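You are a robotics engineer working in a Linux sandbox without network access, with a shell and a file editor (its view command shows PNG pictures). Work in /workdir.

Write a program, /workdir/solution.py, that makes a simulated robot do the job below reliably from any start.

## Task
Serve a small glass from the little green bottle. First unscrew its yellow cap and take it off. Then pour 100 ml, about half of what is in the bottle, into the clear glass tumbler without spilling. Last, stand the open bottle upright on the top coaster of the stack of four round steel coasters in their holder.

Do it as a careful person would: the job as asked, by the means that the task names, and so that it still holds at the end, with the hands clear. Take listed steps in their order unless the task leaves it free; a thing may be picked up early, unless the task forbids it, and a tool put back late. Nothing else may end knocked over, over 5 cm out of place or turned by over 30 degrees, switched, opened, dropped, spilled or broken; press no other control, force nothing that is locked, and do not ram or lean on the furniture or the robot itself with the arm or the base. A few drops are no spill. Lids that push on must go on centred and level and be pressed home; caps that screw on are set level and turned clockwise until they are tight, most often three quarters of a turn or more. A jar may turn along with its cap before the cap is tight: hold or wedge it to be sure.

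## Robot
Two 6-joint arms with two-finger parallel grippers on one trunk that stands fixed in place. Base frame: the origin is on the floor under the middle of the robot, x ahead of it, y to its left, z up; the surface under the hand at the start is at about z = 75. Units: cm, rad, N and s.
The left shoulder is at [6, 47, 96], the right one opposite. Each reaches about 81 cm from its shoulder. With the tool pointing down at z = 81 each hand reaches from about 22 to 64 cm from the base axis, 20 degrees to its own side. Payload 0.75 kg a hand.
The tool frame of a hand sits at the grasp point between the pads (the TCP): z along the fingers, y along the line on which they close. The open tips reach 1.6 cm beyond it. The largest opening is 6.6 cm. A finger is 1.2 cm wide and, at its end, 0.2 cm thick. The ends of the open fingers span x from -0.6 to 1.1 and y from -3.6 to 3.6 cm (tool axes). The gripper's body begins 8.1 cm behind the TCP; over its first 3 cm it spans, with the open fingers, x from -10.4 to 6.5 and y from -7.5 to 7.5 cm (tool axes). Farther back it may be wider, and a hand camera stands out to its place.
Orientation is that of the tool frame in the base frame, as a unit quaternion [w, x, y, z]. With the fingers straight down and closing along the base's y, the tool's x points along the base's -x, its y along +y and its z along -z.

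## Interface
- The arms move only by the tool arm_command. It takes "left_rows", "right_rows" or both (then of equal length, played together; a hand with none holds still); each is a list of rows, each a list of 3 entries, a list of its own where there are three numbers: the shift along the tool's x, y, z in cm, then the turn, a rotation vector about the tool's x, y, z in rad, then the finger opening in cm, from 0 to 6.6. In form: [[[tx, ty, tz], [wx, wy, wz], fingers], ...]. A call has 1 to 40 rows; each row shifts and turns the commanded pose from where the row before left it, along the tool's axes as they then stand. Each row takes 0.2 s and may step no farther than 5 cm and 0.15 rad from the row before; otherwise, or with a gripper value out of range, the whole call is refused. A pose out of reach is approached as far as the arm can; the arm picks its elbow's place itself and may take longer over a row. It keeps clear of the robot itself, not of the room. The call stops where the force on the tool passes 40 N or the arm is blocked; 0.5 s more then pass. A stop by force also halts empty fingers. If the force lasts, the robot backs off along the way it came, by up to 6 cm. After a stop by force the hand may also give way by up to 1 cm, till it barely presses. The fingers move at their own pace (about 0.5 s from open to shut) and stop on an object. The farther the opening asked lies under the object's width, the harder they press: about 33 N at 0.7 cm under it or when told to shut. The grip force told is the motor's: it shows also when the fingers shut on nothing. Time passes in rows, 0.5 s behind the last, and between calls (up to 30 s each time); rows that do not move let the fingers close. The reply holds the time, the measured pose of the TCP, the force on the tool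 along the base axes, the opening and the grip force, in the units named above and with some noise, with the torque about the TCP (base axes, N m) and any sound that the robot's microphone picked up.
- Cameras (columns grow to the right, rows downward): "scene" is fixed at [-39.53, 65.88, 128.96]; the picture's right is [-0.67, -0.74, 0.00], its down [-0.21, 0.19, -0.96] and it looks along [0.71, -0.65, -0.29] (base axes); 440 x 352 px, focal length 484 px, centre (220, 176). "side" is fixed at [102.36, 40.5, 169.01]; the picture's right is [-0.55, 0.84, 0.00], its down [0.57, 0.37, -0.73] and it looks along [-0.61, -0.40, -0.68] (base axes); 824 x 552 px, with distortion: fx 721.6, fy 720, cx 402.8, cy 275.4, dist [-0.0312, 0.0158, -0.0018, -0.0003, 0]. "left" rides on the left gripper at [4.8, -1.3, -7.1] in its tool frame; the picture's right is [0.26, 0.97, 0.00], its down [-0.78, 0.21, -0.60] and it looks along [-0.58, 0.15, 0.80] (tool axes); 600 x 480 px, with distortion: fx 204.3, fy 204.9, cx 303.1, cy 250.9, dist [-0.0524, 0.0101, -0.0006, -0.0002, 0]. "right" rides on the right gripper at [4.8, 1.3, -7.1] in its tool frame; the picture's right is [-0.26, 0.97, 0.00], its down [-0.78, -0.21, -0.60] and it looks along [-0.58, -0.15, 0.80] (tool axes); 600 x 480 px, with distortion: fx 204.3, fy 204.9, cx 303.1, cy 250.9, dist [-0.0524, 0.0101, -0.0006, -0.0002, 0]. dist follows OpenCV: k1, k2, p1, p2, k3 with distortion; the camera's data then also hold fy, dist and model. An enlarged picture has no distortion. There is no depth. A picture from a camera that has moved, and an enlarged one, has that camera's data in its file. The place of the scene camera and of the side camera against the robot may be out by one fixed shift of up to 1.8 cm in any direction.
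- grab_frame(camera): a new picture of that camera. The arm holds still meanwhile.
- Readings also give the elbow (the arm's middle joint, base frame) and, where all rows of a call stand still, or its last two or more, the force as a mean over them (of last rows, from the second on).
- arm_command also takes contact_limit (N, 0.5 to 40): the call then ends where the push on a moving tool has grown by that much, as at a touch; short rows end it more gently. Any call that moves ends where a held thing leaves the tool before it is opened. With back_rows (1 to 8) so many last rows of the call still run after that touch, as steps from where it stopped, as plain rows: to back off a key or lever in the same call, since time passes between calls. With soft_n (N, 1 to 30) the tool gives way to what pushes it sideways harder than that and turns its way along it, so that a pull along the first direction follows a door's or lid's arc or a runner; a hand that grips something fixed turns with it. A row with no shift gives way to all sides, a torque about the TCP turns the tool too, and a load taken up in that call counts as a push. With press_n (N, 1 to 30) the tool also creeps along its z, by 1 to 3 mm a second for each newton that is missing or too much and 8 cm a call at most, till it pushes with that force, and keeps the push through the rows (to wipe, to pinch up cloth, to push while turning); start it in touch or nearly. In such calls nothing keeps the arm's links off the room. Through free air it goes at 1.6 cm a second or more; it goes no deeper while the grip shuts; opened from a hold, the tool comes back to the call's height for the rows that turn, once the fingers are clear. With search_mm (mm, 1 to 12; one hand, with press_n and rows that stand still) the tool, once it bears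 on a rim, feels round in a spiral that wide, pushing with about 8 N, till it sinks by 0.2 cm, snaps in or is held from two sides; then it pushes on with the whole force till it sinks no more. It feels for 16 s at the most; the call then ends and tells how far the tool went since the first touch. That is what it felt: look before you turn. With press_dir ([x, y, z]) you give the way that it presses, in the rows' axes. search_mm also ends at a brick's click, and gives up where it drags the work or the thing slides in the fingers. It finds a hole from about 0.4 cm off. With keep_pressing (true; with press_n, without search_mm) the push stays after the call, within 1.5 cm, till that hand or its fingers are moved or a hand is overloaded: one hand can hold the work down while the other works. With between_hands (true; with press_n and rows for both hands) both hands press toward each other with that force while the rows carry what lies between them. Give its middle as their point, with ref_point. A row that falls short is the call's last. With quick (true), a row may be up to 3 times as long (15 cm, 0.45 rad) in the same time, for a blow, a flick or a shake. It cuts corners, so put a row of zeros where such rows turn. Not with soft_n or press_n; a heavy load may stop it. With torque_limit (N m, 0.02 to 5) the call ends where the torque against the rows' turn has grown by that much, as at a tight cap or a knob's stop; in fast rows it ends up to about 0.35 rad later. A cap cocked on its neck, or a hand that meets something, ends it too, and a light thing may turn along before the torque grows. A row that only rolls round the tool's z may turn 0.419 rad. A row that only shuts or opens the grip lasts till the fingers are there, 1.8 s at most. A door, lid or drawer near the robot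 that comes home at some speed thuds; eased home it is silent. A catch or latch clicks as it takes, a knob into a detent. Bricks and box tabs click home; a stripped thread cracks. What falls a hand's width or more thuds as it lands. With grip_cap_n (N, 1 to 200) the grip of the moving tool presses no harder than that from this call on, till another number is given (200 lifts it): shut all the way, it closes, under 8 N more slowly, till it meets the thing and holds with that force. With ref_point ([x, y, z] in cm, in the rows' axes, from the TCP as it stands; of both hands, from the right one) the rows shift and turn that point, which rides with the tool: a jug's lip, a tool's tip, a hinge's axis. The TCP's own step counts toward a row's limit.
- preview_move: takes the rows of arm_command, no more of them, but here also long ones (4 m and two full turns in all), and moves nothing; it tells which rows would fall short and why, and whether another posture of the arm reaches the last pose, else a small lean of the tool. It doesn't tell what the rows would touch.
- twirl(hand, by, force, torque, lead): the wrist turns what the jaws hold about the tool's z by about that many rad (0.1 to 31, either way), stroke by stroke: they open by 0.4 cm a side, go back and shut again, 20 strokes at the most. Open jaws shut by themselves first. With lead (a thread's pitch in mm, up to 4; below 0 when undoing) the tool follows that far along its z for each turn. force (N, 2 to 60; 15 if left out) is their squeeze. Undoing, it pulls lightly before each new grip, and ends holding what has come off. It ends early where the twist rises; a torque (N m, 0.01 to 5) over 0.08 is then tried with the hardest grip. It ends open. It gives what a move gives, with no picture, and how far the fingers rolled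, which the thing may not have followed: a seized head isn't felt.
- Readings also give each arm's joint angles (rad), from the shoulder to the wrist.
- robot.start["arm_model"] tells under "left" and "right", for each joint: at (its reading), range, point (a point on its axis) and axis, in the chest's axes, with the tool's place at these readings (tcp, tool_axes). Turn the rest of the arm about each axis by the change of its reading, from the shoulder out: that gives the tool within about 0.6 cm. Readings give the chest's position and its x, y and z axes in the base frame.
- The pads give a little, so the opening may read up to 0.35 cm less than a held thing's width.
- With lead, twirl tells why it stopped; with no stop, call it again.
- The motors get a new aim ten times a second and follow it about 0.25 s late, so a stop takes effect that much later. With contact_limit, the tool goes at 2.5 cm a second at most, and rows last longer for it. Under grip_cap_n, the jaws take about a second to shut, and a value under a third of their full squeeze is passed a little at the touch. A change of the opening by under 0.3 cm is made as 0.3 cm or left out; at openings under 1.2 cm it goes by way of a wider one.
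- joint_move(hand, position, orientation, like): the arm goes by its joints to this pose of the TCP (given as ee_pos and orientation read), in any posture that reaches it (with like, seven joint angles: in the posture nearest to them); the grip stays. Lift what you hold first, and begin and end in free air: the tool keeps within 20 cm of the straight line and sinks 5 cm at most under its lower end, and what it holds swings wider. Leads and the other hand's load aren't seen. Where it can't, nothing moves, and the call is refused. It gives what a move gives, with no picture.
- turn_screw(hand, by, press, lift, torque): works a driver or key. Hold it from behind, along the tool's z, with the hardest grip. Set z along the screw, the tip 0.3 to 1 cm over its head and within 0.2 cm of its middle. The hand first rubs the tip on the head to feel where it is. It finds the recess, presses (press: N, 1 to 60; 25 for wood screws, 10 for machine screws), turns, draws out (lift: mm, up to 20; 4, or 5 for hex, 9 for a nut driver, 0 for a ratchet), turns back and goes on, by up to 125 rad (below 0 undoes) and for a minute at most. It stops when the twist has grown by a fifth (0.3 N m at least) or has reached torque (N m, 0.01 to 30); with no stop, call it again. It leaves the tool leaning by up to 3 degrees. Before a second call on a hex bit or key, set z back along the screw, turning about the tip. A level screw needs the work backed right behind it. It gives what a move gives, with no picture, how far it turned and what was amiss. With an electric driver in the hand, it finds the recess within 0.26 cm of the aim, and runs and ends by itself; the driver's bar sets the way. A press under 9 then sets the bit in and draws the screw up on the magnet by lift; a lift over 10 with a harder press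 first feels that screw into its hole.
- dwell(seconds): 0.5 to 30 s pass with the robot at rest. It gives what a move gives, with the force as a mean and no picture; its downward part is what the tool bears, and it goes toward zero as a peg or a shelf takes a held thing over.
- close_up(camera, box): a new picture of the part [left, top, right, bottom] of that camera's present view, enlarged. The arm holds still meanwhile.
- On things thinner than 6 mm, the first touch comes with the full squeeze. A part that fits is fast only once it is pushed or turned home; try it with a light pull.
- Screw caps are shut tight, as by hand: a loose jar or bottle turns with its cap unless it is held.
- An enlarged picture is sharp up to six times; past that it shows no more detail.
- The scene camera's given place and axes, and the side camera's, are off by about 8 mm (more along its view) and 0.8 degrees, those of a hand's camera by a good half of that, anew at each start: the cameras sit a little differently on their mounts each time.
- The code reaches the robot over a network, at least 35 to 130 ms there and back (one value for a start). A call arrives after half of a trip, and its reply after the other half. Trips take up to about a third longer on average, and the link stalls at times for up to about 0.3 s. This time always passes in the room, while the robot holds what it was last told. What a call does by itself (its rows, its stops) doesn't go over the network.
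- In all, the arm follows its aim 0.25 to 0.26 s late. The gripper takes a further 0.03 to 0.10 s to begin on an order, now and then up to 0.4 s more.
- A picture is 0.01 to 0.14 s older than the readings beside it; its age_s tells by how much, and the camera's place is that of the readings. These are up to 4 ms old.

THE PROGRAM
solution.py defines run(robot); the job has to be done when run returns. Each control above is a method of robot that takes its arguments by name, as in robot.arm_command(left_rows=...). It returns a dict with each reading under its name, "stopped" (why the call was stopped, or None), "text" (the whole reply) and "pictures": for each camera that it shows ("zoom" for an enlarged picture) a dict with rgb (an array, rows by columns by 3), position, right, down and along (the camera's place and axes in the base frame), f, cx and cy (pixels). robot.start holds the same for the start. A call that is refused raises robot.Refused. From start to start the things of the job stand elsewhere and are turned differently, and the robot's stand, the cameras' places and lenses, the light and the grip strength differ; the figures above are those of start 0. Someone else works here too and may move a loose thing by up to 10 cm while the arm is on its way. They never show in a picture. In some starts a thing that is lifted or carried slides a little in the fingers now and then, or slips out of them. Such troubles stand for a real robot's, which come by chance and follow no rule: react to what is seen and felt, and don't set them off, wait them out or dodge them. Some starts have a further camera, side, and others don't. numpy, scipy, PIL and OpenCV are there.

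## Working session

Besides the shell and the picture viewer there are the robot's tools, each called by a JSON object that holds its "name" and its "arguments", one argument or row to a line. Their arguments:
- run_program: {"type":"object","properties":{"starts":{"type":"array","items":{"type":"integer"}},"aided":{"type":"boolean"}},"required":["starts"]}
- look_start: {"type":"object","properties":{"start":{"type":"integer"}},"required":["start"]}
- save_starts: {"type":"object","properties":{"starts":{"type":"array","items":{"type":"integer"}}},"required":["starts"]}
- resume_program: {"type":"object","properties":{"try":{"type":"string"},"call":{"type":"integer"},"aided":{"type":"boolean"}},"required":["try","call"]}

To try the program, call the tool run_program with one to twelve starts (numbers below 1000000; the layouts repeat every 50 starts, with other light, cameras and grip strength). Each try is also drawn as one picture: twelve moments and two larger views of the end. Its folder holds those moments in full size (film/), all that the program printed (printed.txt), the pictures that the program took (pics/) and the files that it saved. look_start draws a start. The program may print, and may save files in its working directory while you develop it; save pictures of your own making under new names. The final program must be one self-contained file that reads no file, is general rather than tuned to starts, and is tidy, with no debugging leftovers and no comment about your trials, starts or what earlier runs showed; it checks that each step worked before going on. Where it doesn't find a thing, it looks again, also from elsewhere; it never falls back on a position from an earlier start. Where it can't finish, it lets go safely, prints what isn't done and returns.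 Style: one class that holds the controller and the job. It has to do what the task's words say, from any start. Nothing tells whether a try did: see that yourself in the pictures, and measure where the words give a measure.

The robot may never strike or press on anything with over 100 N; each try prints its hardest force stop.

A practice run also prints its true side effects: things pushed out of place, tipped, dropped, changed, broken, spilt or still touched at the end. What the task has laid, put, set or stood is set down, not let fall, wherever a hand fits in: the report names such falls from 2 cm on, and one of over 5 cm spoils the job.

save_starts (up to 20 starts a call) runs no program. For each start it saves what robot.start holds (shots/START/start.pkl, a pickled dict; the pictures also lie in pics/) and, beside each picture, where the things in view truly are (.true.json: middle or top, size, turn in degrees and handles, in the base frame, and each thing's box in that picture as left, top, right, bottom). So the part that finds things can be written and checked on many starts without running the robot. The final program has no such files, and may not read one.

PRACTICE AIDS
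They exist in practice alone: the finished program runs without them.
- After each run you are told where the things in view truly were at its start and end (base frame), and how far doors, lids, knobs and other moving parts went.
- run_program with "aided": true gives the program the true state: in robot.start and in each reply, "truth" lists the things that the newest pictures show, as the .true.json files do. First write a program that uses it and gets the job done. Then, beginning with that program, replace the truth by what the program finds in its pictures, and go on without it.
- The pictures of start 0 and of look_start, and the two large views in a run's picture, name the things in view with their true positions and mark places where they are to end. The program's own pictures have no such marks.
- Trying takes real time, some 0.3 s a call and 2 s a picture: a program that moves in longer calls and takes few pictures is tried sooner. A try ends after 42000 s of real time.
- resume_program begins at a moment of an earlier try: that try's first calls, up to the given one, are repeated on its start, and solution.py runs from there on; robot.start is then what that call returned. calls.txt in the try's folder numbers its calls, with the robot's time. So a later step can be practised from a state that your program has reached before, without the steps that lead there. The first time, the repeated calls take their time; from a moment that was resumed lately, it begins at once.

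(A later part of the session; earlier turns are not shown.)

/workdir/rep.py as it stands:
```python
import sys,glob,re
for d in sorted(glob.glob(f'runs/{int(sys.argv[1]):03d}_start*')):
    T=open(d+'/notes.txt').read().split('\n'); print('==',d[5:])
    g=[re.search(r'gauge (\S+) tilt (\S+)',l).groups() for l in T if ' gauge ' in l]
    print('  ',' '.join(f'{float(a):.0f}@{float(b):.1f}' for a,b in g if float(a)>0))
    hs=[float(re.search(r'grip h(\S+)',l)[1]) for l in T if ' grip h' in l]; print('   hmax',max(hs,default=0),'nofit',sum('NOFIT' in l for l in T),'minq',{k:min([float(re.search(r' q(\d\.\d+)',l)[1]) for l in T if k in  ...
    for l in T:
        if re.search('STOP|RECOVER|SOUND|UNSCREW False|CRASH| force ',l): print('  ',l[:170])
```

{"name": "run_program", "arguments": {
  "starts": [200,303,405,508,612,716,819,928],
  "aided": true
}}

```text
start 200: the program ran to its end; ended at 257 s after 229 calls; force stops 0; side effects: none; picture: runs/029_start200/film.png
truly, at the start (base frame, cm): smoothie bottle middle [49.3, 3.4, 82.4], turned 49.0 degrees; tumbler middle [44.4, -10.3, 79.6], turned 45.0 degrees; steel coaster middle [46.0, 14.0, 77.7], turned -90.0 degrees; lid middle [49.3, 3.4, 89.4], turned 49.0 degrees; paper tissue middle [27.3, 37.5, 87.3], its own corners [[26.3, 39.9, 81.0], [28.1, 34.9, 81.0], [28.4, 34.6, 93.5], [26.4, 40.6, 93.5]], 5% lying open; steel coaster middle [46.0, 14.0, 77.0], turned -90.0 degrees; steel coaster middle [46.0, 14.0, 76.3], turned -90.0 degrees; steel coaster middle [46.0, 14.0, 75.6], turned -90.0 degrees; coaster holder middle [46.0, 14.0, 76.8], turned -90.0 degrees; tissue box middle [27.2, 37.5, 81.4], turned -70.0 degrees; marble paperweight middle [63.5, 21.9, 78.6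], turned -80.0 degrees; potted ivy middle [37.0, 58.2, 84.1], turned -90.0 degrees
truly, at the end (base frame, cm): smoothie bottle middle [46.1, 13.7, 85.5], turned 47.0 degrees; tumbler middle [51.0, -9.5, 79.6], turned 45.0 degrees; steel coaster middle [46.1, 14.1, 77.7], turned -90.0 degrees; lid middle [34.1, -2.8, 75.7], turned -103.0 degrees; steel coaster middle [46.0, 14.1, 77.0], turned -90.0 degrees; steel coaster middle [46.0, 14.0, 76.3], turned -90.0 degrees; paper tissue middle [27.3, 37.5, 87.3], its own corners [[26.3, 39.9, 81.0], [28.1, 34.9, 81.0], [28.4, 34.6, 93.5], [26.4, 40.6, 93.5]], 5% lying open; steel coaster middle [46.0, 14.0, 75.6], turned -90.0 degrees; coaster holder middle [46.0, 14.0, 76.8], turned -90.0 degrees; tissue box middle [27.2, 37.5, 81.4], turned -70.0 degrees; marble paperweight middle [63.5, 21.9, 78.6], turned -80.0 degrees; potted ivy middle [37.0, 58.2, 84.1], turned -90.0 degrees; near keyboard ctrl key middle [76.3, 1.2, 76.9], slid to -0.0 (shut 0.0, open 0.4)
truly, parts that move: near keyboard escape key slides from 0 (shut) to 4 (open) mm: -0 at the start, -0 to -0 on the way, -0 at the end; near keyboard accent key slides from 0 (shut) to 4 (open) mm: -0 at the start, -0 to -0 on the way, -0 at the end; near keyboard tab key slides from 0 (shut) to 4 (open) mm: -0 at the start, -0 to -0 on the way, -0 at the end; near keyboard caps key slides from 0 (shut) to 4 (open) mm: -0 at the start, -0 to -0 on the way, -0 at the end; near keyboard ctrl key slides from 0 (shut) to 4 (open) mm: -0 at the start, -0 to -0 on the way, -0 at the end; near keyboard shift key slides from 0 (shut) to 4 (open) mm: -0 at the start, -0 to -0 on the way, -0 at the end; near keyboard one key slides from 0 (shut) to 4 (open) mm: -0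 at the start, -0 to -0 on the way, -0 at the end; near keyboard fn key slides from 0 (shut) to 4 (open) mm: -0 at the start, -0 to -0 on the way, -0 at the end
About 116 ml are in the tumbler.
Done: unscrewing the cap
Done: pouring 100 ml
Done: standing the bottle on the coasters

start 303: the program ran to its end; ended at 282 s after 285 calls; force stops 0; side effects: none; picture: runs/029_start303/film.png
truly, at the start (base frame, cm): smoothie bottle middle [35.4, -1.4, 82.4], turned 115.0 degrees; tumbler middle [55.5, -4.8, 79.6], turned 176.0 degrees; steel coaster middle [46.0, 14.0, 77.7], turned -90.0 degrees; lid middle [35.4, -1.4, 89.4], turned 115.0 degrees; paper tissue middle [27.3, 37.5, 87.3], its own corners [[26.3, 39.9, 81.0], [28.1, 34.9, 81.0], [28.4, 34.6, 93.5], [26.4, 40.6, 93.5]], 5% lying open; steel coaster middle [46.0, 14.0, 77.0], turned -90.0 degrees; steel coaster middle [46.0, 14.0, 76.3], turned -90.0 degrees; steel coaster middle [46.0, 14.0, 75.6], turned -90.0 degrees; coaster holder middle [46.0, 14.0, 76.8], turned -90.0 degrees; tissue box middle [27.2, 37.5, 81.4], turned -70.0 degrees
truly, at the end (base frame, cm): smoothie bottle middle [46.5, 13.8, 85.5], turned 149.0 degrees; tumbler middle [55.5, -4.8, 79.6], turned 176.0 degrees; steel coaster middle [46.1, 13.9, 77.7], turned -90.0 degrees; lid middle [37.0, 5.4, 75.7], turned -56.0 degrees; steel coaster middle [46.1, 13.9, 77.0], turned -90.0 degrees; steel coaster middle [46.1, 14.0, 76.3], turned -90.0 degrees; steel coaster middle [46.0, 14.0, 75.6], turned -90.0 degrees; paper tissue middle [27.3, 37.5, 87.3], its own corners [[26.3, 39.9, 81.0], [28.1, 34.9, 81.0], [28.4, 34.6, 93.5], [26.4, 40.6, 93.5]], 5% lying open; coaster holder middle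 [46.0, 14.0, 76.8], turned -90.0 degrees; tissue box middle [27.2, 37.5, 81.4], turned -70.0 degrees; marble paperweight middle [63.5, 12.2, 78.6], turned -80.0 degrees; near keyboard accent key middle [75.9, -0.9, 77.1], slid to -0.0 (shut 0.0, open 0.4); near keyboard escape key middle [75.9, 1.6, 77.2], slid to -0.0 (shut 0.0, open 0.4); potted ivy middle [37.0, 58.2, 84.1], turned -90.0 degrees; near keyboard tab key middle [76.4, -2.8, 77.0], slid to -0.0 (shut 0.0, open 0.4)
truly, parts that move: near keyboard ctrl key slides from 0 (shut) to 4 (open) mm: -0 at the start, -0 to -0 on the way, -0 at the end; near keyboard tab key slides from 0 (shut) to 4 (open) mm: -0 at the start, -0 to -0 on the way, -0 at the end; near keyboard caps key slides from 0 (shut) to 4 (open) mm: -0 at the start, -0 to -0 on the way, -0 at the end; near keyboard shift key slides from 0 (shut) to 4 (open) mm: -0 at the start, -0 to -0 on the way, -0 at the end; steel waste bin lid turns from 0 (shut) to 95 (open) degrees: -0 at the start, -0 to -0 on the way, -0 at the end; near keyboard fn key slides from 0 (shut) to 4 (open) mm: -0 at the start, -0 to -0 on the way, -0 at the end; near keyboard escape key slides from 0 (shut) to 4 (open) mm: -0 at the start, -0 to -0 on the way, -0 at the end; near keyboard accent key slides from 0 (shut) to 4 (open) mm: -0 at the start, -0 to -0 on the way, -0 at the end
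About 102 ml are in the tumbler.
Done: unscrewing the cap
Done: pouring 100 ml
Done: standing the bottle on the coasters

start 405: the program ran to its end; ended at 264 s after 244 calls; force stops 0; side effects: none; picture: runs/029_start405/film.png
truly, at the start (base frame, cm): smoothie bottle middle [45.4, 9.5, 82.4], turned -13.0 degrees; tumbler middle [55.7, 5.9, 79.6], turned 152.0 degrees; steel coaster middle [46.0, 19.0, 77.7], turned -90.0 degrees; lid middle [45.4, 9.5, 89.4], turned -13.0 degrees; paper tissue middle [27.3, 42.5, 87.3], its own corners [[26.3, 44.9, 81.0], [28.1, 39.9, 81.0], [28.4, 39.6, 93.5], [26.4, 45.6, 93.5]], 5% lying open; steel coaster middle [46.0, 19.0, 77.0], turned -90.0 degrees; steel coaster middle [46.0, 19.0, 76.3], turned -90.0 degrees; steel coaster middle [46.0, 19.0, 75.6], turned -90.0 degrees; coaster holder middle [46.0, 19.0, 76.8], turned -90.0 degrees; tissue box middle [27.2, 42.5, 81.4], turned -70.0 degrees; marble paperweight middle [66.6, 21.0, 78.6], turned -80.0 degrees; potted ivy middle [37.0, 63.2, 84.1], turned -90.0 degrees
truly, at the end (base frame, cm): smoothie bottle middle [46.2, 18.8, 85.5], turned 4.0 degrees; tumbler middle [55.7, 5.9, 79.6], turned 152.0 degrees; steel coaster middle [46.0, 18.9, 77.7], turned -90.0 degrees; lid middle [36.1, -4.7, 75.7], turned 106.0 degrees; steel coaster middle [46.0, 19.0, 77.0], turned -90.0 degrees; steel coaster middle [46.0, 19.0, 76.3], turned -90.0 degrees; steel coaster middle [46.0, 19.0, 75.6], turned -90.0 degrees; coaster holder middle [46.0, 19.0, 76.8], turned -90.0 degrees; paper tissue middle [27.3, 42.5, 87.3], its own corners [[26.3, 44.9, 81.0], [28.1, 39.9, 81.0], [28.4, 39.6, 93.5], [26.4, 45.6, 93.5]], 5% lying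 open; tissue box middle [27.2, 42.5, 81.4], turned -70.0 degrees; marble paperweight middle [66.6, 21.0, 78.6], turned -80.0 degrees
truly, parts that move: desk lamp arm turns from 0 (shut) to 60 (open) degrees: -0 at the start, -0 to -0 on the way, -0 at the end; wooden lamp tag turns from -8 (shut) to 68 (open) degrees: -0 at the start, -0 to -0 on the way, -0 at the end; near keyboard escape key slides from 0 (shut) to 4 (open) mm: -0 at the start, -0 to -0 on the way, -0 at the end; near keyboard accent key slides from 0 (shut) to 4 (open) mm: -0 at the start, -0 to -0 on the way, -0 at the end; near keyboard tab key slides from 0 (shut) to 4 (open) mm: -0 at the start, -0 to -0 on the way, -0 at the end; near keyboard caps key slides from 0 (shut) to 4 (open) mm: -0 at the start, -0 to -0 on the way, -0 at the end; near keyboard function one key slides from 0 (shut) to 4 (open) mm: -0 at the start, -0 to -0 on the way, -0 at the end; near keyboard one key slides from 0 (shut) to 4 (open) mm: -0 at the start, -0 to -0 on the way, -0 at the end
About 99 ml are in the tumbler.
Done: unscrewing the cap
Done: pouring 100 ml
Done: standing the bottle on the coasters

start 508: the program ran to its end; ended at 303 s after 278 calls; force stops 0; side effects: none; picture: runs/029_start508/film.png
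truly, at the start (base frame, cm): smoothie bottle middle [47.6, -3.8, 82.4], turned -130.0 degrees; tumbler middle [58.9, -1.6, 79.6], turned 49.0 degrees; steel coaster middle [46.0, 14.0, 77.7], turned -90.0 degrees; paper tissue middle [27.3, 37.5, 87.3], its own corners [[26.3, 39.9, 81.0], [28.1, 34.9, 81.0], [28.4, 34.6, 93.5], [26.4, 40.6, 93.5]], 5% lying open; lid middle [47.6, -3.8, 89.4], turned -130.0 degrees; steel coaster middle [46.0, 14.0, 77.0], turned -90.0 degrees; steel coaster middle [46.0, 14.0, 76.3], turned -90.0 degrees; steel coaster middle [46.0, 14.0, 75.6], turned -90.0 degrees; tissue box middle [27.2, 37.5, 81.4], turned -70.0 degrees; coaster holder middle [46.0, 14.0, 76.8], turned -90.0 degrees; potted ivy middle [37.0, 58.2, 84.1], turned -90.0 degrees; marble paperweight middle [68.0, 16.0, 78.6], turned -80.0 degrees
truly, at the end (base frame, cm): smoothie bottle middle [45.9, 13.7, 85.5], turned -91.0 degrees; tumbler middle [58.9, -1.6, 79.6], turned 49.0 degrees; steel coaster middle [46.0, 13.9, 77.7], turned -90.0 degrees; lid middle [37.9, 6.6, 75.7], turned 68.0 degrees; steel coaster middle [46.0, 13.9, 77.0], turned -90.0 degrees; paper tissue middle [27.3, 37.5, 87.3], its own corners [[26.3, 39.9, 81.0], [28.1, 34.9, 81.0], [28.4, 34.6, 93.5], [26.4, 40.6, 93.5]], 5% lying open; steel coaster middle [46.0, 13.9, 76.3], turned -90.0 degrees; steel coaster middle [46.0, 14.0, 75.6], turned -90.0 degrees; coaster holder middle [46.0, 14.0, 76.8], turned -90.0 degrees; tissue box middle [27.2, 37.5, 81.4], turned -70.0 degrees; marble paperweight middle [68.0, 16.0, 78.6], turned -80.0 degrees; potted ivy middle [37.0, 58.2, 84.1], turned -90.0 degrees
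truly, parts that move: desk lamp arm turns from 0 (shut) to 60 (open) degrees: -0 at the start, -0 to -0 on the way, -0 at the end; wooden lamp tag turns from -8 (shut) to 68 (open) degrees: -0 at the start, -0 to -0 on the way, -0 at the end; near keyboard ctrl key slides from 0 (shut) to 4 (open) mm: -0 at the start, -0 to -0 on the way, -0 at the end; near keyboard caps key slides from 0 (shut) to 4 (open) mm: -0 at the start, -0 to -0 on the way, -0 at the end; near keyboard accent key slides from 0 (shut) to 4 (open) mm: -0 at the start, -0 to -0 on the way, -0 at the end; near keyboard tab key slides from 0 (shut) to 4 (open) mm: -0 at the start, -0 to -0 on the way, -0 at the end; near keyboard shift key slides from 0 (shut) to 4 (open) mm: -0 at the start, -0 to -0 on the way, -0 at the end; near keyboard escape key slides from 0 (shut) to 4 (open) mm: -0 at the start, -0 to -0 on the way, -0 at the end
About 101 ml are in the tumbler.
Done: unscrewing the cap
Done: pouring 100 ml
Done: standing the bottle on the coasters

start 612: the program ran to its end; ended at 300 s after 290 calls; force stops 0; side effects: none; picture: runs/029_start612/film.png
truly, at the start (base frame, cm): smoothie bottle middle [46.2, 1.8, 82.4], turned -152.0 degrees; tumbler middle [59.7, -7.1, 79.6], turned 90.0 degrees; steel coaster middle [46.0, 14.0, 77.7], turned -90.0 degrees; lid middle [46.2, 1.8, 89.4], turned -152.0 degrees; paper tissue middle [27.3, 37.5, 87.3], its own corners [[26.3, 39.9, 81.0], [28.1, 34.9, 81.0], [28.4, 34.6, 93.5], [26.4, 40.6, 93.5]], 5% lying open; steel coaster middle [46.0, 14.0, 77.0], turned -90.0 degrees; steel coaster middle [46.0, 14.0, 76.3], turned -90.0 degrees; steel coaster middle [46.0, 14.0, 75.6], turned -90.0 degrees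; coaster holder middle [46.0, 14.0, 76.8], turned -90.0 degrees; tissue box middle [27.2, 37.5, 81.4], turned -70.0 degrees
truly, at the end (base frame, cm): smoothie bottle middle [46.1, 13.6, 85.5], turned -116.0 degrees; tumbler middle [59.7, -7.1, 79.6], turned 90.0 degrees; steel coaster middle [46.0, 14.1, 77.7], turned -90.0 degrees; lid middle [37.7, 6.1, 75.7], turned 41.0 degrees; steel coaster middle [46.0, 14.1, 77.0], turned -90.0 degrees; steel coaster middle [46.0, 14.0, 76.3], turned -90.0 degrees; steel coaster middle [46.0, 14.0, 75.6], turned -90.0 degrees; coaster holder middle [46.0, 14.0, 76.8], turned -90.0 degrees; paper tissue middle [27.3, 37.5, 87.3], its own corners [[26.3, 39.9, 81.0], [28.1, 34.9, 81.0], [28.4, 34.6, 93.5], [26.4, 40.6, 93.5]], 5% lying open; tissue box middle [27.2, 37.5, 81.4], turned -70.0 degrees; marble paperweight middle [63.5, 19.0, 78.6], turned -80.0 degrees; near keyboard accent key middle [75.9, 5.9, 77.1], slid to -0.0 (shut 0.0, open 0.4); near keyboard ctrl key middle [76.3, -1.7, 76.9], slid to -0.0 (shut 0.0, open 0.4); near keyboard tab key middle [76.4, 4.0, 77.0], slid to -0.0 (shut 0.0, open 0.4); near keyboard escape key middle [75.9, 8.4, 77.2], slid to -0.0 (shut 0.0, open 0.4); near keyboard caps key middle [76.7, 2.2, 77.0], slid to -0.0 (shut 0.0, open 0.4)
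truly, parts that move: desk lamp arm turns from 0 (shut) to 60 (open) degrees: -0 at the start, -0 to -0 on the way, -0 at the end; wooden lamp tag turns from -8 (shut) to 68 (open) degrees: -0 at the start, -0 to -0 on the way, -0 at the end; near keyboard ctrl key slides from 0 (shut) to 4 (open) mm: -0 at the start, -0 to -0 on the way, -0 at the end; near keyboard caps key slides from 0 (shut) to 4 (open) mm: -0 at the start, -0 to -0 on the way, -0 at the end; near keyboard accent key slides from 0 (shut) to 4 (open) mm: -0 at the start, -0 to -0 on the way, -0 at the end; near keyboard tab key slides from 0 (shut) to 4 (open) mm: -0 at the start, -0 to -0 on the way, -0 at the end; near keyboard shift key slides from 0 (shut) to 4 (open) mm: -0 at the start, -0 to -0 on the way, -0 at the end; near keyboard escape key slides from 0 (shut) to 4 (open) mm: -0 at the start, -0 to -0 on the way, -0 at the end
About 98 ml are in the tumbler.
Done: unscrewing the cap
Done: pouring 100 ml
Done: standing the bottle on the coasters

start 716: the program ran to its end; ended at 278 s after 258 calls; force stops 0; side effects: none; picture: runs/029_start716/film.png
truly, at the start (base frame, cm): smoothie bottle middle [36.8, 5.6, 82.4], turned -85.0 degrees; tumbler middle [48.4, 3.2, 79.6], turned -33.0 degrees; steel coaster middle [46.0, 19.0, 77.7], turned -90.0 degrees; lid middle [36.8, 5.6, 89.4], turned -85.0 degrees; paper tissue middle [27.3, 42.5, 87.3], its own corners [[26.3, 44.9, 81.0], [28.1, 39.9, 81.0], [28.5, 39.6, 93.5], [26.4, 45.6, 93.5]], 5% lying open; tissue box middle [27.2, 42.5, 81.4], turned -70.0 degrees; steel coaster middle [46.0, 19.0, 77.0], turned -90.0 degrees; steel coaster middle [46.0, 19.0, 76.3], turned -90.0 degrees;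 steel coaster middle [46.0, 19.0, 75.6], turned -90.0 degrees; coaster holder middle [46.0, 19.0, 76.8], turned -90.0 degrees; potted ivy middle [37.0, 63.2, 84.1], turned -90.0 degrees
truly, at the end (base frame, cm): smoothie bottle middle [45.9, 18.5, 85.5], turned -55.0 degrees; tumbler middle [48.4, 3.2, 79.6], turned -33.0 degrees; steel coaster middle [46.1, 18.9, 77.7], turned -90.0 degrees; lid middle [35.6, -4.4, 75.7], turned -26.0 degrees; steel coaster middle [46.0, 18.9, 77.0], turned -90.0 degrees; steel coaster middle [46.0, 18.9, 76.3], turned -90.0 degrees; steel coaster middle [46.0, 19.0, 75.6], turned -90.0 degrees; coaster holder middle [46.0, 19.0, 76.8], turned -90.0 degrees; paper tissue middle [27.3, 42.5, 87.3], its own corners [[26.3, 44.9, 81.0], [28.1, 39.9, 81.0], [28.5, 39.6, 93.5], [26.4, 45.6, 93.5]], 5% lying open; marble paperweight middle [63.5, 17.3, 78.6], turned -80.0 degrees; tissue box middle [27.2, 42.5, 81.4], turned -70.0 degrees; near keyboard escape key middle [75.9, 6.7, 77.2], slid to -0.0 (shut 0.0, open 0.4); near keyboard ctrl key middle [76.3, -3.4, 76.9], slid to -0.0 (shut 0.0, open 0.4)
truly, parts that move: desk lamp arm turns from 0 (shut) to 60 (open) degrees: -0 at the start, -0 to -0 on the way, -0 at the end; wooden lamp tag turns from -8 (shut) to 68 (open) degrees: -0 at the start, -0 to -0 on the way, -0 at the end; steel waste bin lid turns from 0 (shut) to 95 (open) degrees: -0 at the start, -0 to -0 on the way, -0 at the end; near keyboard escape key slides from 0 (shut) to 4 (open) mm: -0 at the start, -0 to -0 on the way, -0 at the end; near keyboard accent key slides from 0 (shut) to 4 (open) mm: -0 at the start, -0 to -0 on the way, -0 at the end; near keyboard tab key slides from 0 (shut) to 4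 (open) mm: -0 at the start, -0 to -0 on the way, -0 at the end; near keyboard caps key slides from 0 (shut) to 4 (open) mm: -0 at the start, -0 to -0 on the way, -0 at the end; near keyboard ctrl key slides from 0 (shut) to 4 (open) mm: -0 at the start, -0 to -0 on the way, -0 at the end
About 104 ml are in the tumbler.
Done: unscrewing the cap
Done: pouring 100 ml
Done: standing the bottle on the coasters

start 819: the program ran to its end; ended at 362 s after 327 calls; force stops 0; side effects: none; picture: runs/029_start819/film.png
truly, at the start (base frame, cm): smoothie bottle middle [39.9, -8.6, 82.4], turned -150.0 degrees; tumbler middle [57.6, -1.2, 79.6], turned -41.0 degrees; steel coaster middle [46.0, 14.0, 77.7], turned -90.0 degrees; lid middle [39.9, -8.6, 89.4], turned -150.0 degrees; paper tissue middle [27.3, 37.5, 87.3], its own corners [[26.3, 39.9, 81.0], [28.1, 34.9, 81.0], [28.5, 34.6, 93.5], [26.4, 40.6, 93.5]], 5% lying open; steel coaster middle [46.0, 14.0, 77.0], turned -90.0 degrees; steel coaster middle [46.0, 14.0, 76.3], turned -90.0 degrees; steel coaster middle [46.0, 14.0, 75.6], turned -90.0 degrees; coaster holder middle [46.0, 14.0, 76.8], turned -90.0 degrees; tissue box middle [27.2, 37.5, 81.4], turned -70.0 degrees
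truly, at the end (base frame, cm): smoothie bottle middle [46.4, 14.6, 85.5], turned -116.0 degrees; tumbler middle [57.6, -1.2, 79.6], turned -41.0 degrees; steel coaster middle [46.0, 13.9, 77.7], turned -90.0 degrees; lid middle [38.0, -5.6, 75.7], turned -2.0 degrees; paper tissue middle [27.3, 37.5, 87.3], its own corners [[26.3, 39.9, 81.0], [28.1, 34.9, 81.0], [28.5, 34.6, 93.5], [26.4, 40.6, 93.5]], 5% lying open; steel coaster middle [46.0, 13.9, 77.0], turned -90.0 degrees; steel coaster middle [46.0, 14.0, 76.3], turned -90.0 degrees; steel coaster middle [46.0, 14.0, 75.6], turned -90.0 degrees; coaster holder middle [46.0, 14.0, 76.8], turned -90.0 degrees; tissue box middle [27.2, 37.5, 81.4], turned -70.0 degrees; marble paperweight middle [63.5, 20.3, 78.6], turned -80.0 degrees; potted ivy middle [37.0, 58.2, 84.1], turned -90.0 degrees
truly, parts that move: near keyboard ctrl key slides from 0 (shut) to 4 (open) mm: -0 at the start, -0 to -0 on the way, -0 at the end; near keyboard accent key slides from 0 (shut) to 4 (open) mm: -0 at the start, -0 to -0 on the way, -0 at the end; near keyboard tab key slides from 0 (shut) to 4 (open) mm: -0 at the start, -0 to -0 on the way, -0 at the end; near keyboard caps key slides from 0 (shut) to 4 (open) mm: -0 at the start, -0 to -0 on the way, -0 at the end; near keyboard shift key slides from 0 (shut) to 4 (open) mm: -0 at the start, -0 to -0 on the way, -0 at the end; near keyboard escape key slides from 0 (shut) to 4 (open) mm: -0 at the start, -0 to -0 on the way, -0 at the end; near keyboard fn key slides from 0 (shut) to 4 (open) mm: -0 at the start, -0 to -0 on the way, -0 at the end; near keyboard function one key slides from 0 (shut) to 4 (open) mm: -0 at the start, -0 to -0 on the way, -0 at the end
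Mishap: the bottle has slipped out of the fingers
About 99 ml are in the tumbler.
Done: unscrewing the cap
Done: pouring 100 ml
Done: standing the bottle on the coasters

start 928: the program ran to its end; ended at 319 s after 287 calls; force stops 1, the hardest at 40 N; side effects: none; picture: runs/029_start928/film.png
truly, at the start (base frame, cm): smoothie bottle middle [42.2, -9.2, 82.4], turned -125.0 degrees; tumbler middle [56.6, -4.8, 79.6], turned 54.0 degrees; steel coaster middle [46.0, 14.0, 77.7], turned -90.0 degrees; lid middle [42.2, -9.2, 89.4], turned -125.0 degrees; steel coaster middle [46.0, 14.0, 77.0], turned -90.0 degrees; steel coaster middle [46.0, 14.0, 76.3], turned -90.0 degrees; paper tissue middle [27.3, 37.5, 87.3], its own corners [[26.3, 39.9, 81.0], [28.1, 34.9, 81.0], [28.4, 34.6, 93.5], [26.4, 40.6, 93.5]], 5% lying open; steel coaster middle [46.0, 14.0, 75.6], turned -90.0 degrees; coaster holder middle [46.0, 14.0, 76.8], turned -90.0 degrees; tissue box middle [27.2, 37.5, 81.4], turned -70.0 degrees; marble paperweight middle [63.5, 10.3, 78.6], turned -80.0 degrees
truly, at the end (base frame, cm): smoothie bottle middle [46.3, 13.9, 85.5], turned -52.0 degrees; tumbler middle [56.6, -4.8, 79.6], turned 54.0 degrees; steel coaster middle [46.0, 14.0, 77.7], turned -90.0 degrees; lid middle [36.3, 5.7, 75.7], turned 82.0 degrees; paper tissue middle [27.3, 37.5, 87.3], its own corners [[26.3, 39.9, 81.0], [28.1, 34.9, 81.0], [28.4, 34.6, 93.5], [26.4, 40.6, 93.5]], 5% lying open; steel coaster middle [46.0, 14.0, 77.0], turned -90.0 degrees; steel coaster middle [46.0, 14.0, 76.3], turned -90.0 degrees; steel coaster middle [46.0, 14.0, 75.6], turned -90.0 degrees; coaster holder middle [46.0, 14.0, 76.8], turned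 -90.0 degrees; tissue box middle [27.2, 37.5, 81.4], turned -70.0 degrees; marble paperweight middle [63.5, 10.3, 78.6], turned -80.0 degrees; potted ivy middle [37.0, 58.2, 84.1], turned -90.0 degrees
truly, parts that move: desk lamp arm turns from 0 (shut) to 60 (open) degrees: -0 at the start, -0 to -0 on the way, -0 at the end; wooden lamp tag turns from -8 (shut) to 68 (open) degrees: -0 at the start, -0 to -0 on the way, -0 at the end; near keyboard ctrl key slides from 0 (shut) to 4 (open) mm: -0 at the start, -0 to -0 on the way, -0 at the end; near keyboard caps key slides from 0 (shut) to 4 (open) mm: -0 at the start, -0 to -0 on the way, -0 at the end; near keyboard accent key slides from 0 (shut) to 4 (open) mm: -0 at the start, -0 to -0 on the way, -0 at the end; near keyboard tab key slides from 0 (shut) to 4 (open) mm: -0 at the start, -0 to -0 on the way, -0 at the end; near keyboard shift key slides from 0 (shut) to 4 (open) mm: -0 at the start, -0 to -0 on the way, -0 at the end; near keyboard escape key slides from 0 (shut) to 4 (open) mm: -0 at the start, -0 to -0 on the way, -0 at the end
About 99 ml are in the tumbler.
Done: unscrewing the cap
Done: pouring 100 ml
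Done: standing the bottle on the coasters
```

```bash
cd /workdir; python3 rep.py 29; cat runs/029_start200/notes.txt | cut -c1-230
```

```text
== 029_start200
   1@73.3 14@75.4 38@78.5 54@80.3 67@81.9 93@85.2 99@83.9 116@86.3 116@75.4
   hmax 6.16 nofit 0 minq {'refit': 0.41, 'cmp tum': 0.52, 'cmp coa': 0.58, ' bottle q': 0.6}
   [168.3 w431 p52]  force left 36 [ 44.69 -16.76  88.67] [-0.93  1.28  0.79  0.73 -0.55 -1.24]
   [171.5 w440 p55]  force left 30 [ 44.96 -16.21  87.84] [-0.92  1.27  0.81  0.8  -0.53 -1.49]
   [173.7 w448 p58]  force left 33 [ 45.21 -15.85  88.05] [-0.92  1.27  0.83  0.74 -0.55 -1.46]
== 029_start303
   3@72.1 1@73.2 26@76.6 44@78.7 62@80.7 76@81.8 85@81.8 91@82.1 94@82.5 98@82.8 99@82.9 104@84.7 102@72.4
   hmax 5.92 nofit 0 minq {'refit': 0.45, 'cmp tum': 0.6, 'cmp coa': 0.6, ' bottle q': 0.59}
== 029_start405
   13@73.5 26@75.6 38@77.1 60@80.4 72@81.1 82@81.8 89@83.0 100@83.1 101@83.0 99@74.0
   hmax 5.3 nofit 0 minq {'refit': 0.38, 'cmp tum': 0.56, 'cmp coa': 0.6, ' bottle q': 0.47}
== 029_start508
   7@72.4 23@75.5 37@76.5 50@78.0 76@82.0 84@82.4 90@81.3 102@83.8 101@72.7
   hmax 5.5 nofit 0 minq {'refit': 0.47, 'cmp tum': 0.62, 'cmp coa': 0.61, ' bottle q': 0.58}
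== 029_start612
   1@73.9 17@76.2 31@78.3 43@79.9 63@82.4 78@83.8 87@84.1 93@84.7 96@84.1 98@84.2 101@84.9 98@75.4
   hmax 5.51 nofit 0 minq {'refit': 0.35, 'cmp tum': 0.43, 'cmp coa': 0.6, ' bottle q': 0.55}
   [129.0 w328 p43]  force left 32 [37.82  6.62 76.78] [-0.91  1.01  1.1   0.01  1.04 -0.39]
== 029_start716
   17@75.3 26@77.4 36@79.2 47@81.1 75@84.0 76@84.0 92@85.0 98@84.9 100@85.0 109@85.3 104@75.8
   hmax 5.47 nofit 0 minq {'refit': 0.42, 'cmp tum': 0.51, 'cmp coa': 0.48, ' bottle q': 0.51}
== 029_start819
   7@73.6 22@76.1 49@79.9 57@79.1 64@80.2 81@83.2 94@84.1 100@83.4 97@82.0 104@83.2 99@74.4
   hmax 6.18 nofit 1 minq {'refit': 0.43, 'cmp tum': 0.55, 'cmp coa': 0.5, ' bottle q': 0.58}
   [173.4 w517 p52] STOP arm_command stopped in row 9 (right hand): the held thing left the tool; the commanded pose is now the measured one ['t: 173.4', "right joints allow
   [173.4 w517 p52] RECOVER the bottle has slipped out of the fingers
   [250.6 w788 p78]  force left 31 [49.2  -8.99 87.82] [-0.83  1.13  1.08  0.63 -0.55 -0.73]
== 029_start928
   7@74.7 18@75.9 30@77.5 49@80.5 68@82.1 76@82.5 87@83.4 91@84.4 100@84.3 99@75.6
   hmax 5.3 nofit 0 minq {'refit': 0.47, 'cmp tum': 0.55, 'cmp coa': 0.65, ' bottle q': 0.38}
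   [137.1 w432 p43] STOP arm_command stopped in row 1 (left hand): the force on the tool passed its limit at 40 N (the readings are from after the stop); the commanded pose 
[3.0 w12 p7]  see l tumbler q0.60 e[ 0.67  0.98 -0.17] a2.8 0.60 0.57
[3.0 w18 p7]  see l coasters q0.83 e[-0.46  1.21 -0.99] a2.0 0.83 0.50
[3.0 w25 p7]  see l bottle q0.66 e[ 1.5   0.38 -0.55] a3.9 0.66 0.64 0.64
[16.4 w54 p12]  see r tumbler q0.61 e[ 0.06 -1.3  -0.24] a3.3 0.58
[16.4 w63 p12]  see r coasters q0.64 e[ 1.65 -0.76  0.03] a3.6 0.61 0.58
[16.4 w76 p12]  see r bottle q0.76 e[ 1.03 -1.3   0.13] a3.9 0.72 0.69 0.65 0.45
[16.4 w76 p12] survey tumbler [ 0.37 -0.16] coasters [0.6  0.23] bottle [ 1.26 -0.46]
[28.6 w90 p13]  see l bottle q0.63 e[ 0.67  1.17 -0.03] a2.9
[28.6 w92 p14]  see l bottle q0.62 e[ 0.69  1.16 -0.03] a2.9
[28.6 w93 p15]  see l tumbler q0.54 e[ 1.14  1.27 -0.15] a2.6
[28.6 w94 p16]  see l tumbler q0.54 e[ 1.12  1.24 -0.17] a2.6
[36.9 w105 p17]  see l bottle q0.69 e[ 0.74  1.87 -0.8 ] a1.6 0.41
[36.9 w107 p18]  see l bottle q0.70 e[ 0.74  1.87 -0.79] a1.5 0.41
[38.9 w110 p19]  see l bottle q0.65 e[ 0.82  1.73 -0.74] a1.7 0.40
[38.9 w112 p20]  see l bottle q0.66 e[ 0.81  1.73 -0.74] a1.7 0.42 0.39
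[40.9 w115 p21]  see l bottle q0.68 e[ 0.77  1.59 -0.7 ] a1.6 0.43
[40.9 w117 p22]  see l bottle q0.68 e[ 0.77  1.59 -0.7 ] a1.6 0.42
[44.5 w122 p22]  fingers left 4.0 5.17 at [50.27  4.73 79.51] moved [ 0.09 -0.19 -0.01] B[49.3, 3.5, 82.4] tilt 0 lid [49.3, 3.5, 89.4]
[44.5 w122 p22] TAKE_BOTTLE  L [50.27  4.73 79.51] [ 1.04  1.42 -0.98 -0.63  0.58] helper [ 27.89 -19.32 108.07] B[49.3, 3.5, 82.4] tilt 0
[46.9 w129 p23]  grip h5.11 [-0.91 -0.   -0.42]  5.17
[48.8 w135 p24]  grip h5.17 [-0.91 -0.   -0.42]  5.17
[51.7 w143 p25]  grip h5.19 [-0.91 -0.   -0.42]  5.17
[56.4 w157 p26]  grip h5.17 [-0.91  0.   -0.42]  5.17
[56.4 w157 p26] CARRY  L [33.92 -3.27 80.73] [ 0.9   1.7   0.02 -0.58 -0.04] helper [ 27.89 -19.34 108.14] B[32.5, -4.3, 83.4] tilt 1
[63.0 w171 p26]  lower left [33.92 -3.27 80.73] [34.06 -3.51 79.73] [-5.5, 8.6, 3.0]
[63.0 w171 p26] STAND_AT  L [34.06 -3.51 79.73] [ 0.94  1.68  0.01 -0.61 -0.03] helper [ 27.88 -19.32 108.19] B[32.6, -4.5, 82.4] tilt 0
[64.4 w175 p26]  fingers left 6.6 6.58 at [34.08 -3.49 79.7 ] moved [ 0.02  0.02 -0.03] B[32.6, -4.5, 82.4] tilt 0 lid [32.6, -4.5, 89.4]
[66.8 w182 p27]  see l bottle q0.70 e[ 1.78  1.41 -0.49] a1.3 0.42 0.39
[66.8 w184 p28]  see l bottle q0.70 e[ 1.78  1.41 -0.48] a1.2 0.41 0.40
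[69.3 w190 p29]  see l bottle q0.70 e[ 1.74  1.38 -0.36] a1.6
[69.3 w192 p30]  see l bottle q0.70 e[ 1.75  1.38 -0.36] a1.6 0.40
[72.9 w199 p30]  fingers left 4.0 5.17 at [34.27 -3.5  82.1 ] moved [-0.07 -0.08 -0.02] B[32.7, -4.5, 82.4] tilt 0 lid [32.7, -4.5, 89.4]
[72.9 w199 p30] REGRIP  L [34.27 -3.5  82.1 ] [ 0.96  1.72  0.03 -0.88 -0.04] helper [ 27.87 -19.33 108.23] B[32.7, -4.5, 82.4] tilt 0
[79.9 w217 p31]  see r bottle q0.60 e[-0.15 -0.19  0.15] a3.3
[79.9 w219 p32]  see r bottle q0.62 e[-0.17 -0.2   0.13] a3.3
[82.6 w226 p33]  see r bottle q0.65 e[-0.07 -0.24  0.28] a3.6
[82.6 w228 p34]  see r bottle q0.67 e[-0.06 -0.22  0.3 ] a3.7
[86.9 w238 p34]  fingers right 2.8 3.94 at [32.63 -4.91 90.45] moved [ 0.21  0.01 -0.04] B[32.7, -4.6, 82.4] tilt 0 lid [32.6, -4.6, 89.4]
[86.9 w238 p34] GRIP_CAP  L [34.28 -3.62 82.08] [ 0.96  1.71  0.03 -0.88 -0.04] helper [32.63 -4.91 90.45] B[32.7, -4.6, 82.4] tilt 0
[102.2 w277 p34] UNSCREW True L [34.26 -3.71 82.08] [ 0.97  1.71  0.04 -0.88 -0.04] helper [32.58 -5.04 93.13] B[32.6, -4.7, 82.4] tilt 0
[104.0 w281 p34] UNCAP  L [34.26 -3.71 82.08] [ 0.97  1.71  0.04 -0.88 -0.04] helper [ 28.36 -11.71  97.36] B[32.6, -4.7, 82.4] tilt 0
[105.3 w285 p34]  fingers left 6.6 6.58 at [34.25 -3.71 82.04] moved [-0.01  0.   -0.04] B[32.6, -4.7, 82.4] tilt 0 lid [28.4, -11.5, 96.4]
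[106.9 w291 p35]  see l bottle q0.62 e[ 1.57  1.35 -0.46] a1.5 0.47 0.41
[106.9 w293 p36]  see l bottle q0.62 e[ 1.57  1.34 -0.45] a1.5 0.47 0.43
[109.5 w300 p37]  see l bottle q0.61 e[ 1.59  1.28 -0.4 ] a1.8 0.40 0.39
[109.5 w301 p38]  see l bottle q0.62 e[ 1.58  1.29 -0.4 ] a1.8 0.41 0.40
[113.1 w308 p38]  fingers left 4.0 5.17 at [34.16 -3.7  79.78] moved [-0.07 -0.1  -0.05] B[32.7, -4.6, 82.4] tilt 0 lid [28.4, -11.6, 96.5]
[113.1 w308 p38] REGRIP  L [34.16 -3.7  79.78] [ 0.94  1.67  0.09 -0.59 -0.09] helper [ 28.34 -11.85  97.47] B[32.7, -4.6, 82.4] tilt 0
[114.9 w314 p39]  grip h5.15 [-0.9  -0.   -0.43]  5.17
[118.5 w323 p40]  grip h5.20 [-0.9  -0.01 -0.43]  5.17
[118.5 w323 p40] CARRY  L [31.15 10.03 82.02] [ 0.69  2.21 -0.   -0.91 -0.03] helper [ 28.34 -11.86  97.55] B[29.7, 9.0, 84.6] tilt 1
[128.9 w346 p40]  lower right [34.12 -3.22 78.61] [34.23 -3.07 76.81] [-1.7, -3.5, 10.2]
[130.2 w348 p40]  fingers right 5.6 5.51 at [34.31 -2.91 76.84] moved [0.08 0.16 0.03] B[29.8, 9.1, 84.8] tilt 1 lid [34.1, -2.8, 75.7]
[133.0 w353 p40] PUT_CAP_DOWN  L [31.21 10.13 82.28] [ 0.69  2.22 -0.01 -0.91 -0.03] helper [33.97 -3.72 95.89] B[29.8, 9.1, 84.9] tilt 1
[137.2 w361 p41]  see r tumbler q0.47 e[ 1.26 -0.8   0.82] a2.4
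[137.2 w363 p42]  see r tumbler q0.46 e[ 1.13 -0.92  0.64] a2.3
[139.6 w367 p43]  see r tumbler q0.48 e[ 1.35 -0.72  0.79] a2.9
[139.6 w369 p44]  see r tumbler q0.47 e[ 1.31 -0.75  0.77] a2.8
[139.6 w369 p44] WATCH  L [31.26 10.13 82.36] [ 0.68  2.22 -0.01 -0.91 -0.03] helper [ 45.54 -28.7   95.75] B[29.8, 9.1, 85.0] tilt 2
[141.9 w373 p45]  grip h5.24 [-0.9  -0.01 -0.43]  5.17
[143.6 w378 p46]  grip h5.17 [-0.9  -0.   -0.43]  5.17
[146.7 w385 p47]  grip h5.21 [-0.9  -0.   -0.43]  5.17
[149.1 w390 p48]  grip h5.20 [-0.9  -0.   -0.43]  5.17
[156.4 w406 p49]  grip h5.21 [-0.9  -0.01 -0.43]  5.17
[156.4 w406 p49] CARRY  L [ 41.92 -18.59  85.69] [ 1.28  0.64  1.99 -0.31 -1.92] helper [ 45.45 -28.77  95.42] B[40.6, -19.2, 87.9] tilt 2
[164.8 w423 p50]  grip h5.22 [-0.91 -0.   -0.43]  5.17
[164.8 w425 p51]  refit tumbler q0.44 [ 0.08 -0.02 -0.02] 0.5
[164.8 w427 p52]  cmp tumbler q0.59 dplace [ 0.48  0.2  -0.23] daxis 1.6 tilt 25.1 mid [-9.78 -7.86 13.56] true (array([-9.3, -8.1, 15.7]), 25)
[168.3 w431 p52]  force left 36 [ 44.69 -16.76  88.67] [-0.93  1.28  0.79  0.73 -0.55 -1.24]
[168.3 w433 p53]  grip h5.19 [-0.9  -0.   -0.43]  5.17
[168.3 w435 p54]  refit tumbler q0.43 [-0.01  0.02 -0.  ] 0.3
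[168.3 w436 p55]  cmp tumbler q0.61 dplace [-0.17  0.    0.17] daxis 5.0 tilt 35.9 mid [-8.05 -6.83 13.56] true (array([-7.1, -6.9, 15.5]), 37)
[171.5 w440 p55]  force left 30 [ 44.96 -16.21  87.84] [-0.92  1.27  0.81  0.8  -0.53 -1.49]
[171.5 w441 p56]  grip h5.18 [-0.9  -0.01 -0.44]  5.17
[171.5 w444 p57]  refit tumbler q0.41 [ 0.02  0.09 -0.05] 0.2
[171.5 w445 p58]  cmp tumbler q0.52 dplace [-0.01  0.27  0.04] daxis 4.8 tilt 45.6 mid [-7.81 -6.55 12.71] true (array([-6.4, -6.3, 14.4]), 46)
[173.7 w448 p58]  force left 33 [ 45.21 -15.85  88.05] [-0.92  1.27  0.83  0.74 -0.55 -1.46]
[174.7 w450 p59]  gauge 0.0 tilt 50.7 [ 45.46 -15.74  88.43] B[45.1, -15.3, 89.8] tilt 50
[175.8 w454 p60]  grip h5.16 [-0.9  -0.01 -0.43]  5.17
[175.8 w456 p61]  gauge 0.0 tilt 53.1 [ 45.56 -15.65  88.68] B[45.3, -15.1, 90.0] tilt 53
[177.7 w464 p62]  grip h5.17 [-0.91 -0.   -0.42]  5.17
[177.7 w476 p63]  gauge 0.0 tilt 55.7 [ 45.67 -15.55  88.6 ] B[45.5, -15.0, 89.8] tilt 55
[179.7 w503 p64]  grip h5.19 [-0.91 -0.   -0.41]  5.17
[179.7 w528 p65]  gauge 0.0 tilt 59.1 [ 45.62 -15.56  88.62] B[45.5, -15.0, 89.8] tilt 59
[181.5 w550 p66]  grip h5.18 [-0.91 -0.   -0.42]  5.17
[181.5 w575 p67]  gauge 0.0 tilt 60.4 [ 45.63 -15.57  88.67] B[45.5, -15.0, 89.8] tilt 60
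[183.3 w601 p68]  grip h5.13 [-0.9  -0.   -0.43]  5.17
[183.3 w618 p69]  gauge 0.0 tilt 62.9 [ 45.62 -15.59  88.77] B[45.6, -15.0, 89.8] tilt 62
[185.2 w647 p70]  grip h5.15 [-0.9  -0.   -0.43]  5.17
[185.2 w674 p71]  gauge 0.0 tilt 65.2 [ 45.59 -15.6   88.8 ] B[45.6, -15.0, 89.7] tilt 65
[187.0 w714 p72]  grip h5.17 [-0.9  -0.   -0.43]  5.17
[187.0 w743 p73]  gauge 0.0 tilt 67.0 [ 45.63 -15.6   88.9 ] B[45.6, -15.0, 89.8] tilt 66
[188.8 w786 p74]  grip h5.15 [-0.9  -0.   -0.43]  5.17
[188.8 w814 p75]  gauge 0.0 tilt 71.1 [ 45.61 -15.61  88.97] B[45.7, -15.0, 89.7] tilt 70
[190.7 w846 p76]  grip h5.13 [-0.9  -0.   -0.44]  5.17
[190.7 w888 p77]  gauge 0.7 tilt 73.3 [ 45.6  -15.63  89.03] B[45.7, -15.0, 89.7] tilt 73
[192.5 w953 p78]  grip h5.15 [-0.9  -0.   -0.44]  5.17
[192.5 w1012 p79]  gauge 14.0 tilt 75.4 [ 45.73 -15.6   89.18] B[45.8, -14.9, 89.7] tilt 75
[194.5 w1086 p80]  grip h5.14 [-0.91 -0.   -0.42]  5.17
[194.5 w1160 p83]  gauge 37.6 tilt 78.5 [ 45.72 -15.6   89.22] B[45.8, -14.9, 89.6] tilt 78
[196.5 w1238 p84]  grip h5.13 [-0.91 -0.   -0.42]  5.17
[196.5 w1309 p87]  gauge 54.0 tilt 80.3 [ 45.73 -15.59  89.28] B[45.9, -14.9, 89.6] tilt 80
[198.6 w1383 p88]  grip h5.12 [-0.9  -0.01 -0.43]  5.17
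[198.6 w1453 p91]  gauge 66.6 tilt 81.9 [ 45.78 -15.56  89.37] B[45.9, -14.8, 89.6] tilt 82
[200.5 w1538 p92]  grip h5.17 [-0.9  -0.   -0.43]  5.17
[200.5 w1606 p95]  gauge 93.1 tilt 85.2 [ 45.74 -15.58  89.36] B[45.9, -14.9, 89.5] tilt 85
[202.6 w1700 p96]  grip h5.18 [-0.9  -0.01 -0.43]  5.17
[202.6 w1765 p99]  gauge 98.7 tilt 83.9 [ 45.78 -15.61  89.47] B[45.8, -14.9, 89.6] tilt 84
[204.6 w1810 p100]  grip h5.13 [-0.9  -0.01 -0.43]  5.17
[204.6 w1857 p103]  gauge 116.4 tilt 86.3 [ 45.7  -15.62  89.47] B[45.8, -14.9, 89.6] tilt 86
[208.8 w1940 p106]  gauge 116.4 tilt 75.4 [ 45.73 -15.66  89.67] B[45.8, -15.0, 90.2] tilt 75
[213.3 w2044 p106] POUR  L [ 42.46 -18.16  87.81] [ 1.24  0.78  0.98 -0.35 -0.9 ] helper [ 45.48 -28.81  95.12] B[40.7, -18.4, 90.1] tilt 11
[220.3 w2064 p107]  grip h6.16 [-0.85  0.02 -0.53]  5.16
[224.1 w2075 p108]  grip h5.69 [-0.83  0.   -0.55]  5.16
[225.8 w2081 p109]  grip h5.69 [-0.83  0.   -0.56]  5.16
[227.9 w2088 p110]  grip h5.71 [-0.83  0.   -0.56]  5.16
[229.7 w2095 p111]  grip h5.72 [-0.83  0.   -0.56]  5.16
[233.0 w2104 p112]  grip h5.72 [-0.83  0.   -0.56]  5.16
[233.0 w2104 p112] CARRY  L [46.72 14.23 85.83] [ 0.68  1.9  -0.63 -0.64  0.32] helper [ 45.48 -28.81  95.09] B[45.3, 13.2, 87.9] tilt 10
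[237.2 w2114 p113]  see r coasters q0.51 e[ 0.52 -0.98 -0.01] a3.1
[237.2 w2116 p114]  see r coasters q0.51 e[ 0.53 -1.04  0.02] a3.1
[237.2 w2116 p114] WATCH  L [46.73 14.34 85.88] [ 0.68  1.91 -0.64 -0.64  0.32] helper [38.12 -1.   99.78] B[45.3, 13.3, 88.0] tilt 10
[237.2 w2118 p115]  cmp coasters q0.64 dplace [ 0.4   1.48 -0.1 ] daxis 1.3 tilt 9.3 mid [-0.21 -0.75 10.79] true (array([-0.7, -0.7, 13. ]), 10)
[239.9 w2124 p116]  cmp coasters q0.63 dplace [-0.21 -0.21  0.01] daxis 1.2 tilt 1.3 mid [ 0.19  0.18 10.34] true (array([-0.1,  0.1, 12.6]), 1)
[242.2 w2131 p117]  cmp coasters q0.61 dplace [ 0.13  0.09 -0.05] daxis 1.2 tilt 1.3 mid [-0.21 -0.12  9.81] true (array([-0.4, -0.2, 12. ]), 2)
[248.3 w2146 p117]  lower left [46.89 14.95 84.32] [47.11 14.74 83.29] [-4.7, 6.2, 5.3]
[248.3 w2147 p118]  cmp coasters q0.58 dplace [ 0.01  0.13 -0.01] daxis 1.7 tilt 1.0 mid [ 0.21 -0.35  8.24] true (array([ 0.1, -0.4, 10.4]), 1)
[250.1 w2151 p118]  fingers left 6.6 6.56 at [47.07 14.63 83.27] moved [-0.04 -0.11 -0.02] B[46.1, 13.7, 85.5] tilt 0 lid [34.1, -2.8, 75.7]
[257.4 w2162 p118] LET_GO  L [ 28.22  19.28 108.17] [-0.21  1.85  0.26  0.88 -0.41] helper [38.04 -1.1  99.22] B[46.1, 13.7, 85.5] tilt 0
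[257.4 w2164 p119] STAND_ON_COASTERS  L [ 28.22  19.28 108.17] [-0.21  1.85  0.26  0.88 -0.41] helper [38.04 -1.1  99.22] B[46.1, 13.7, 85.5] tilt 0
```

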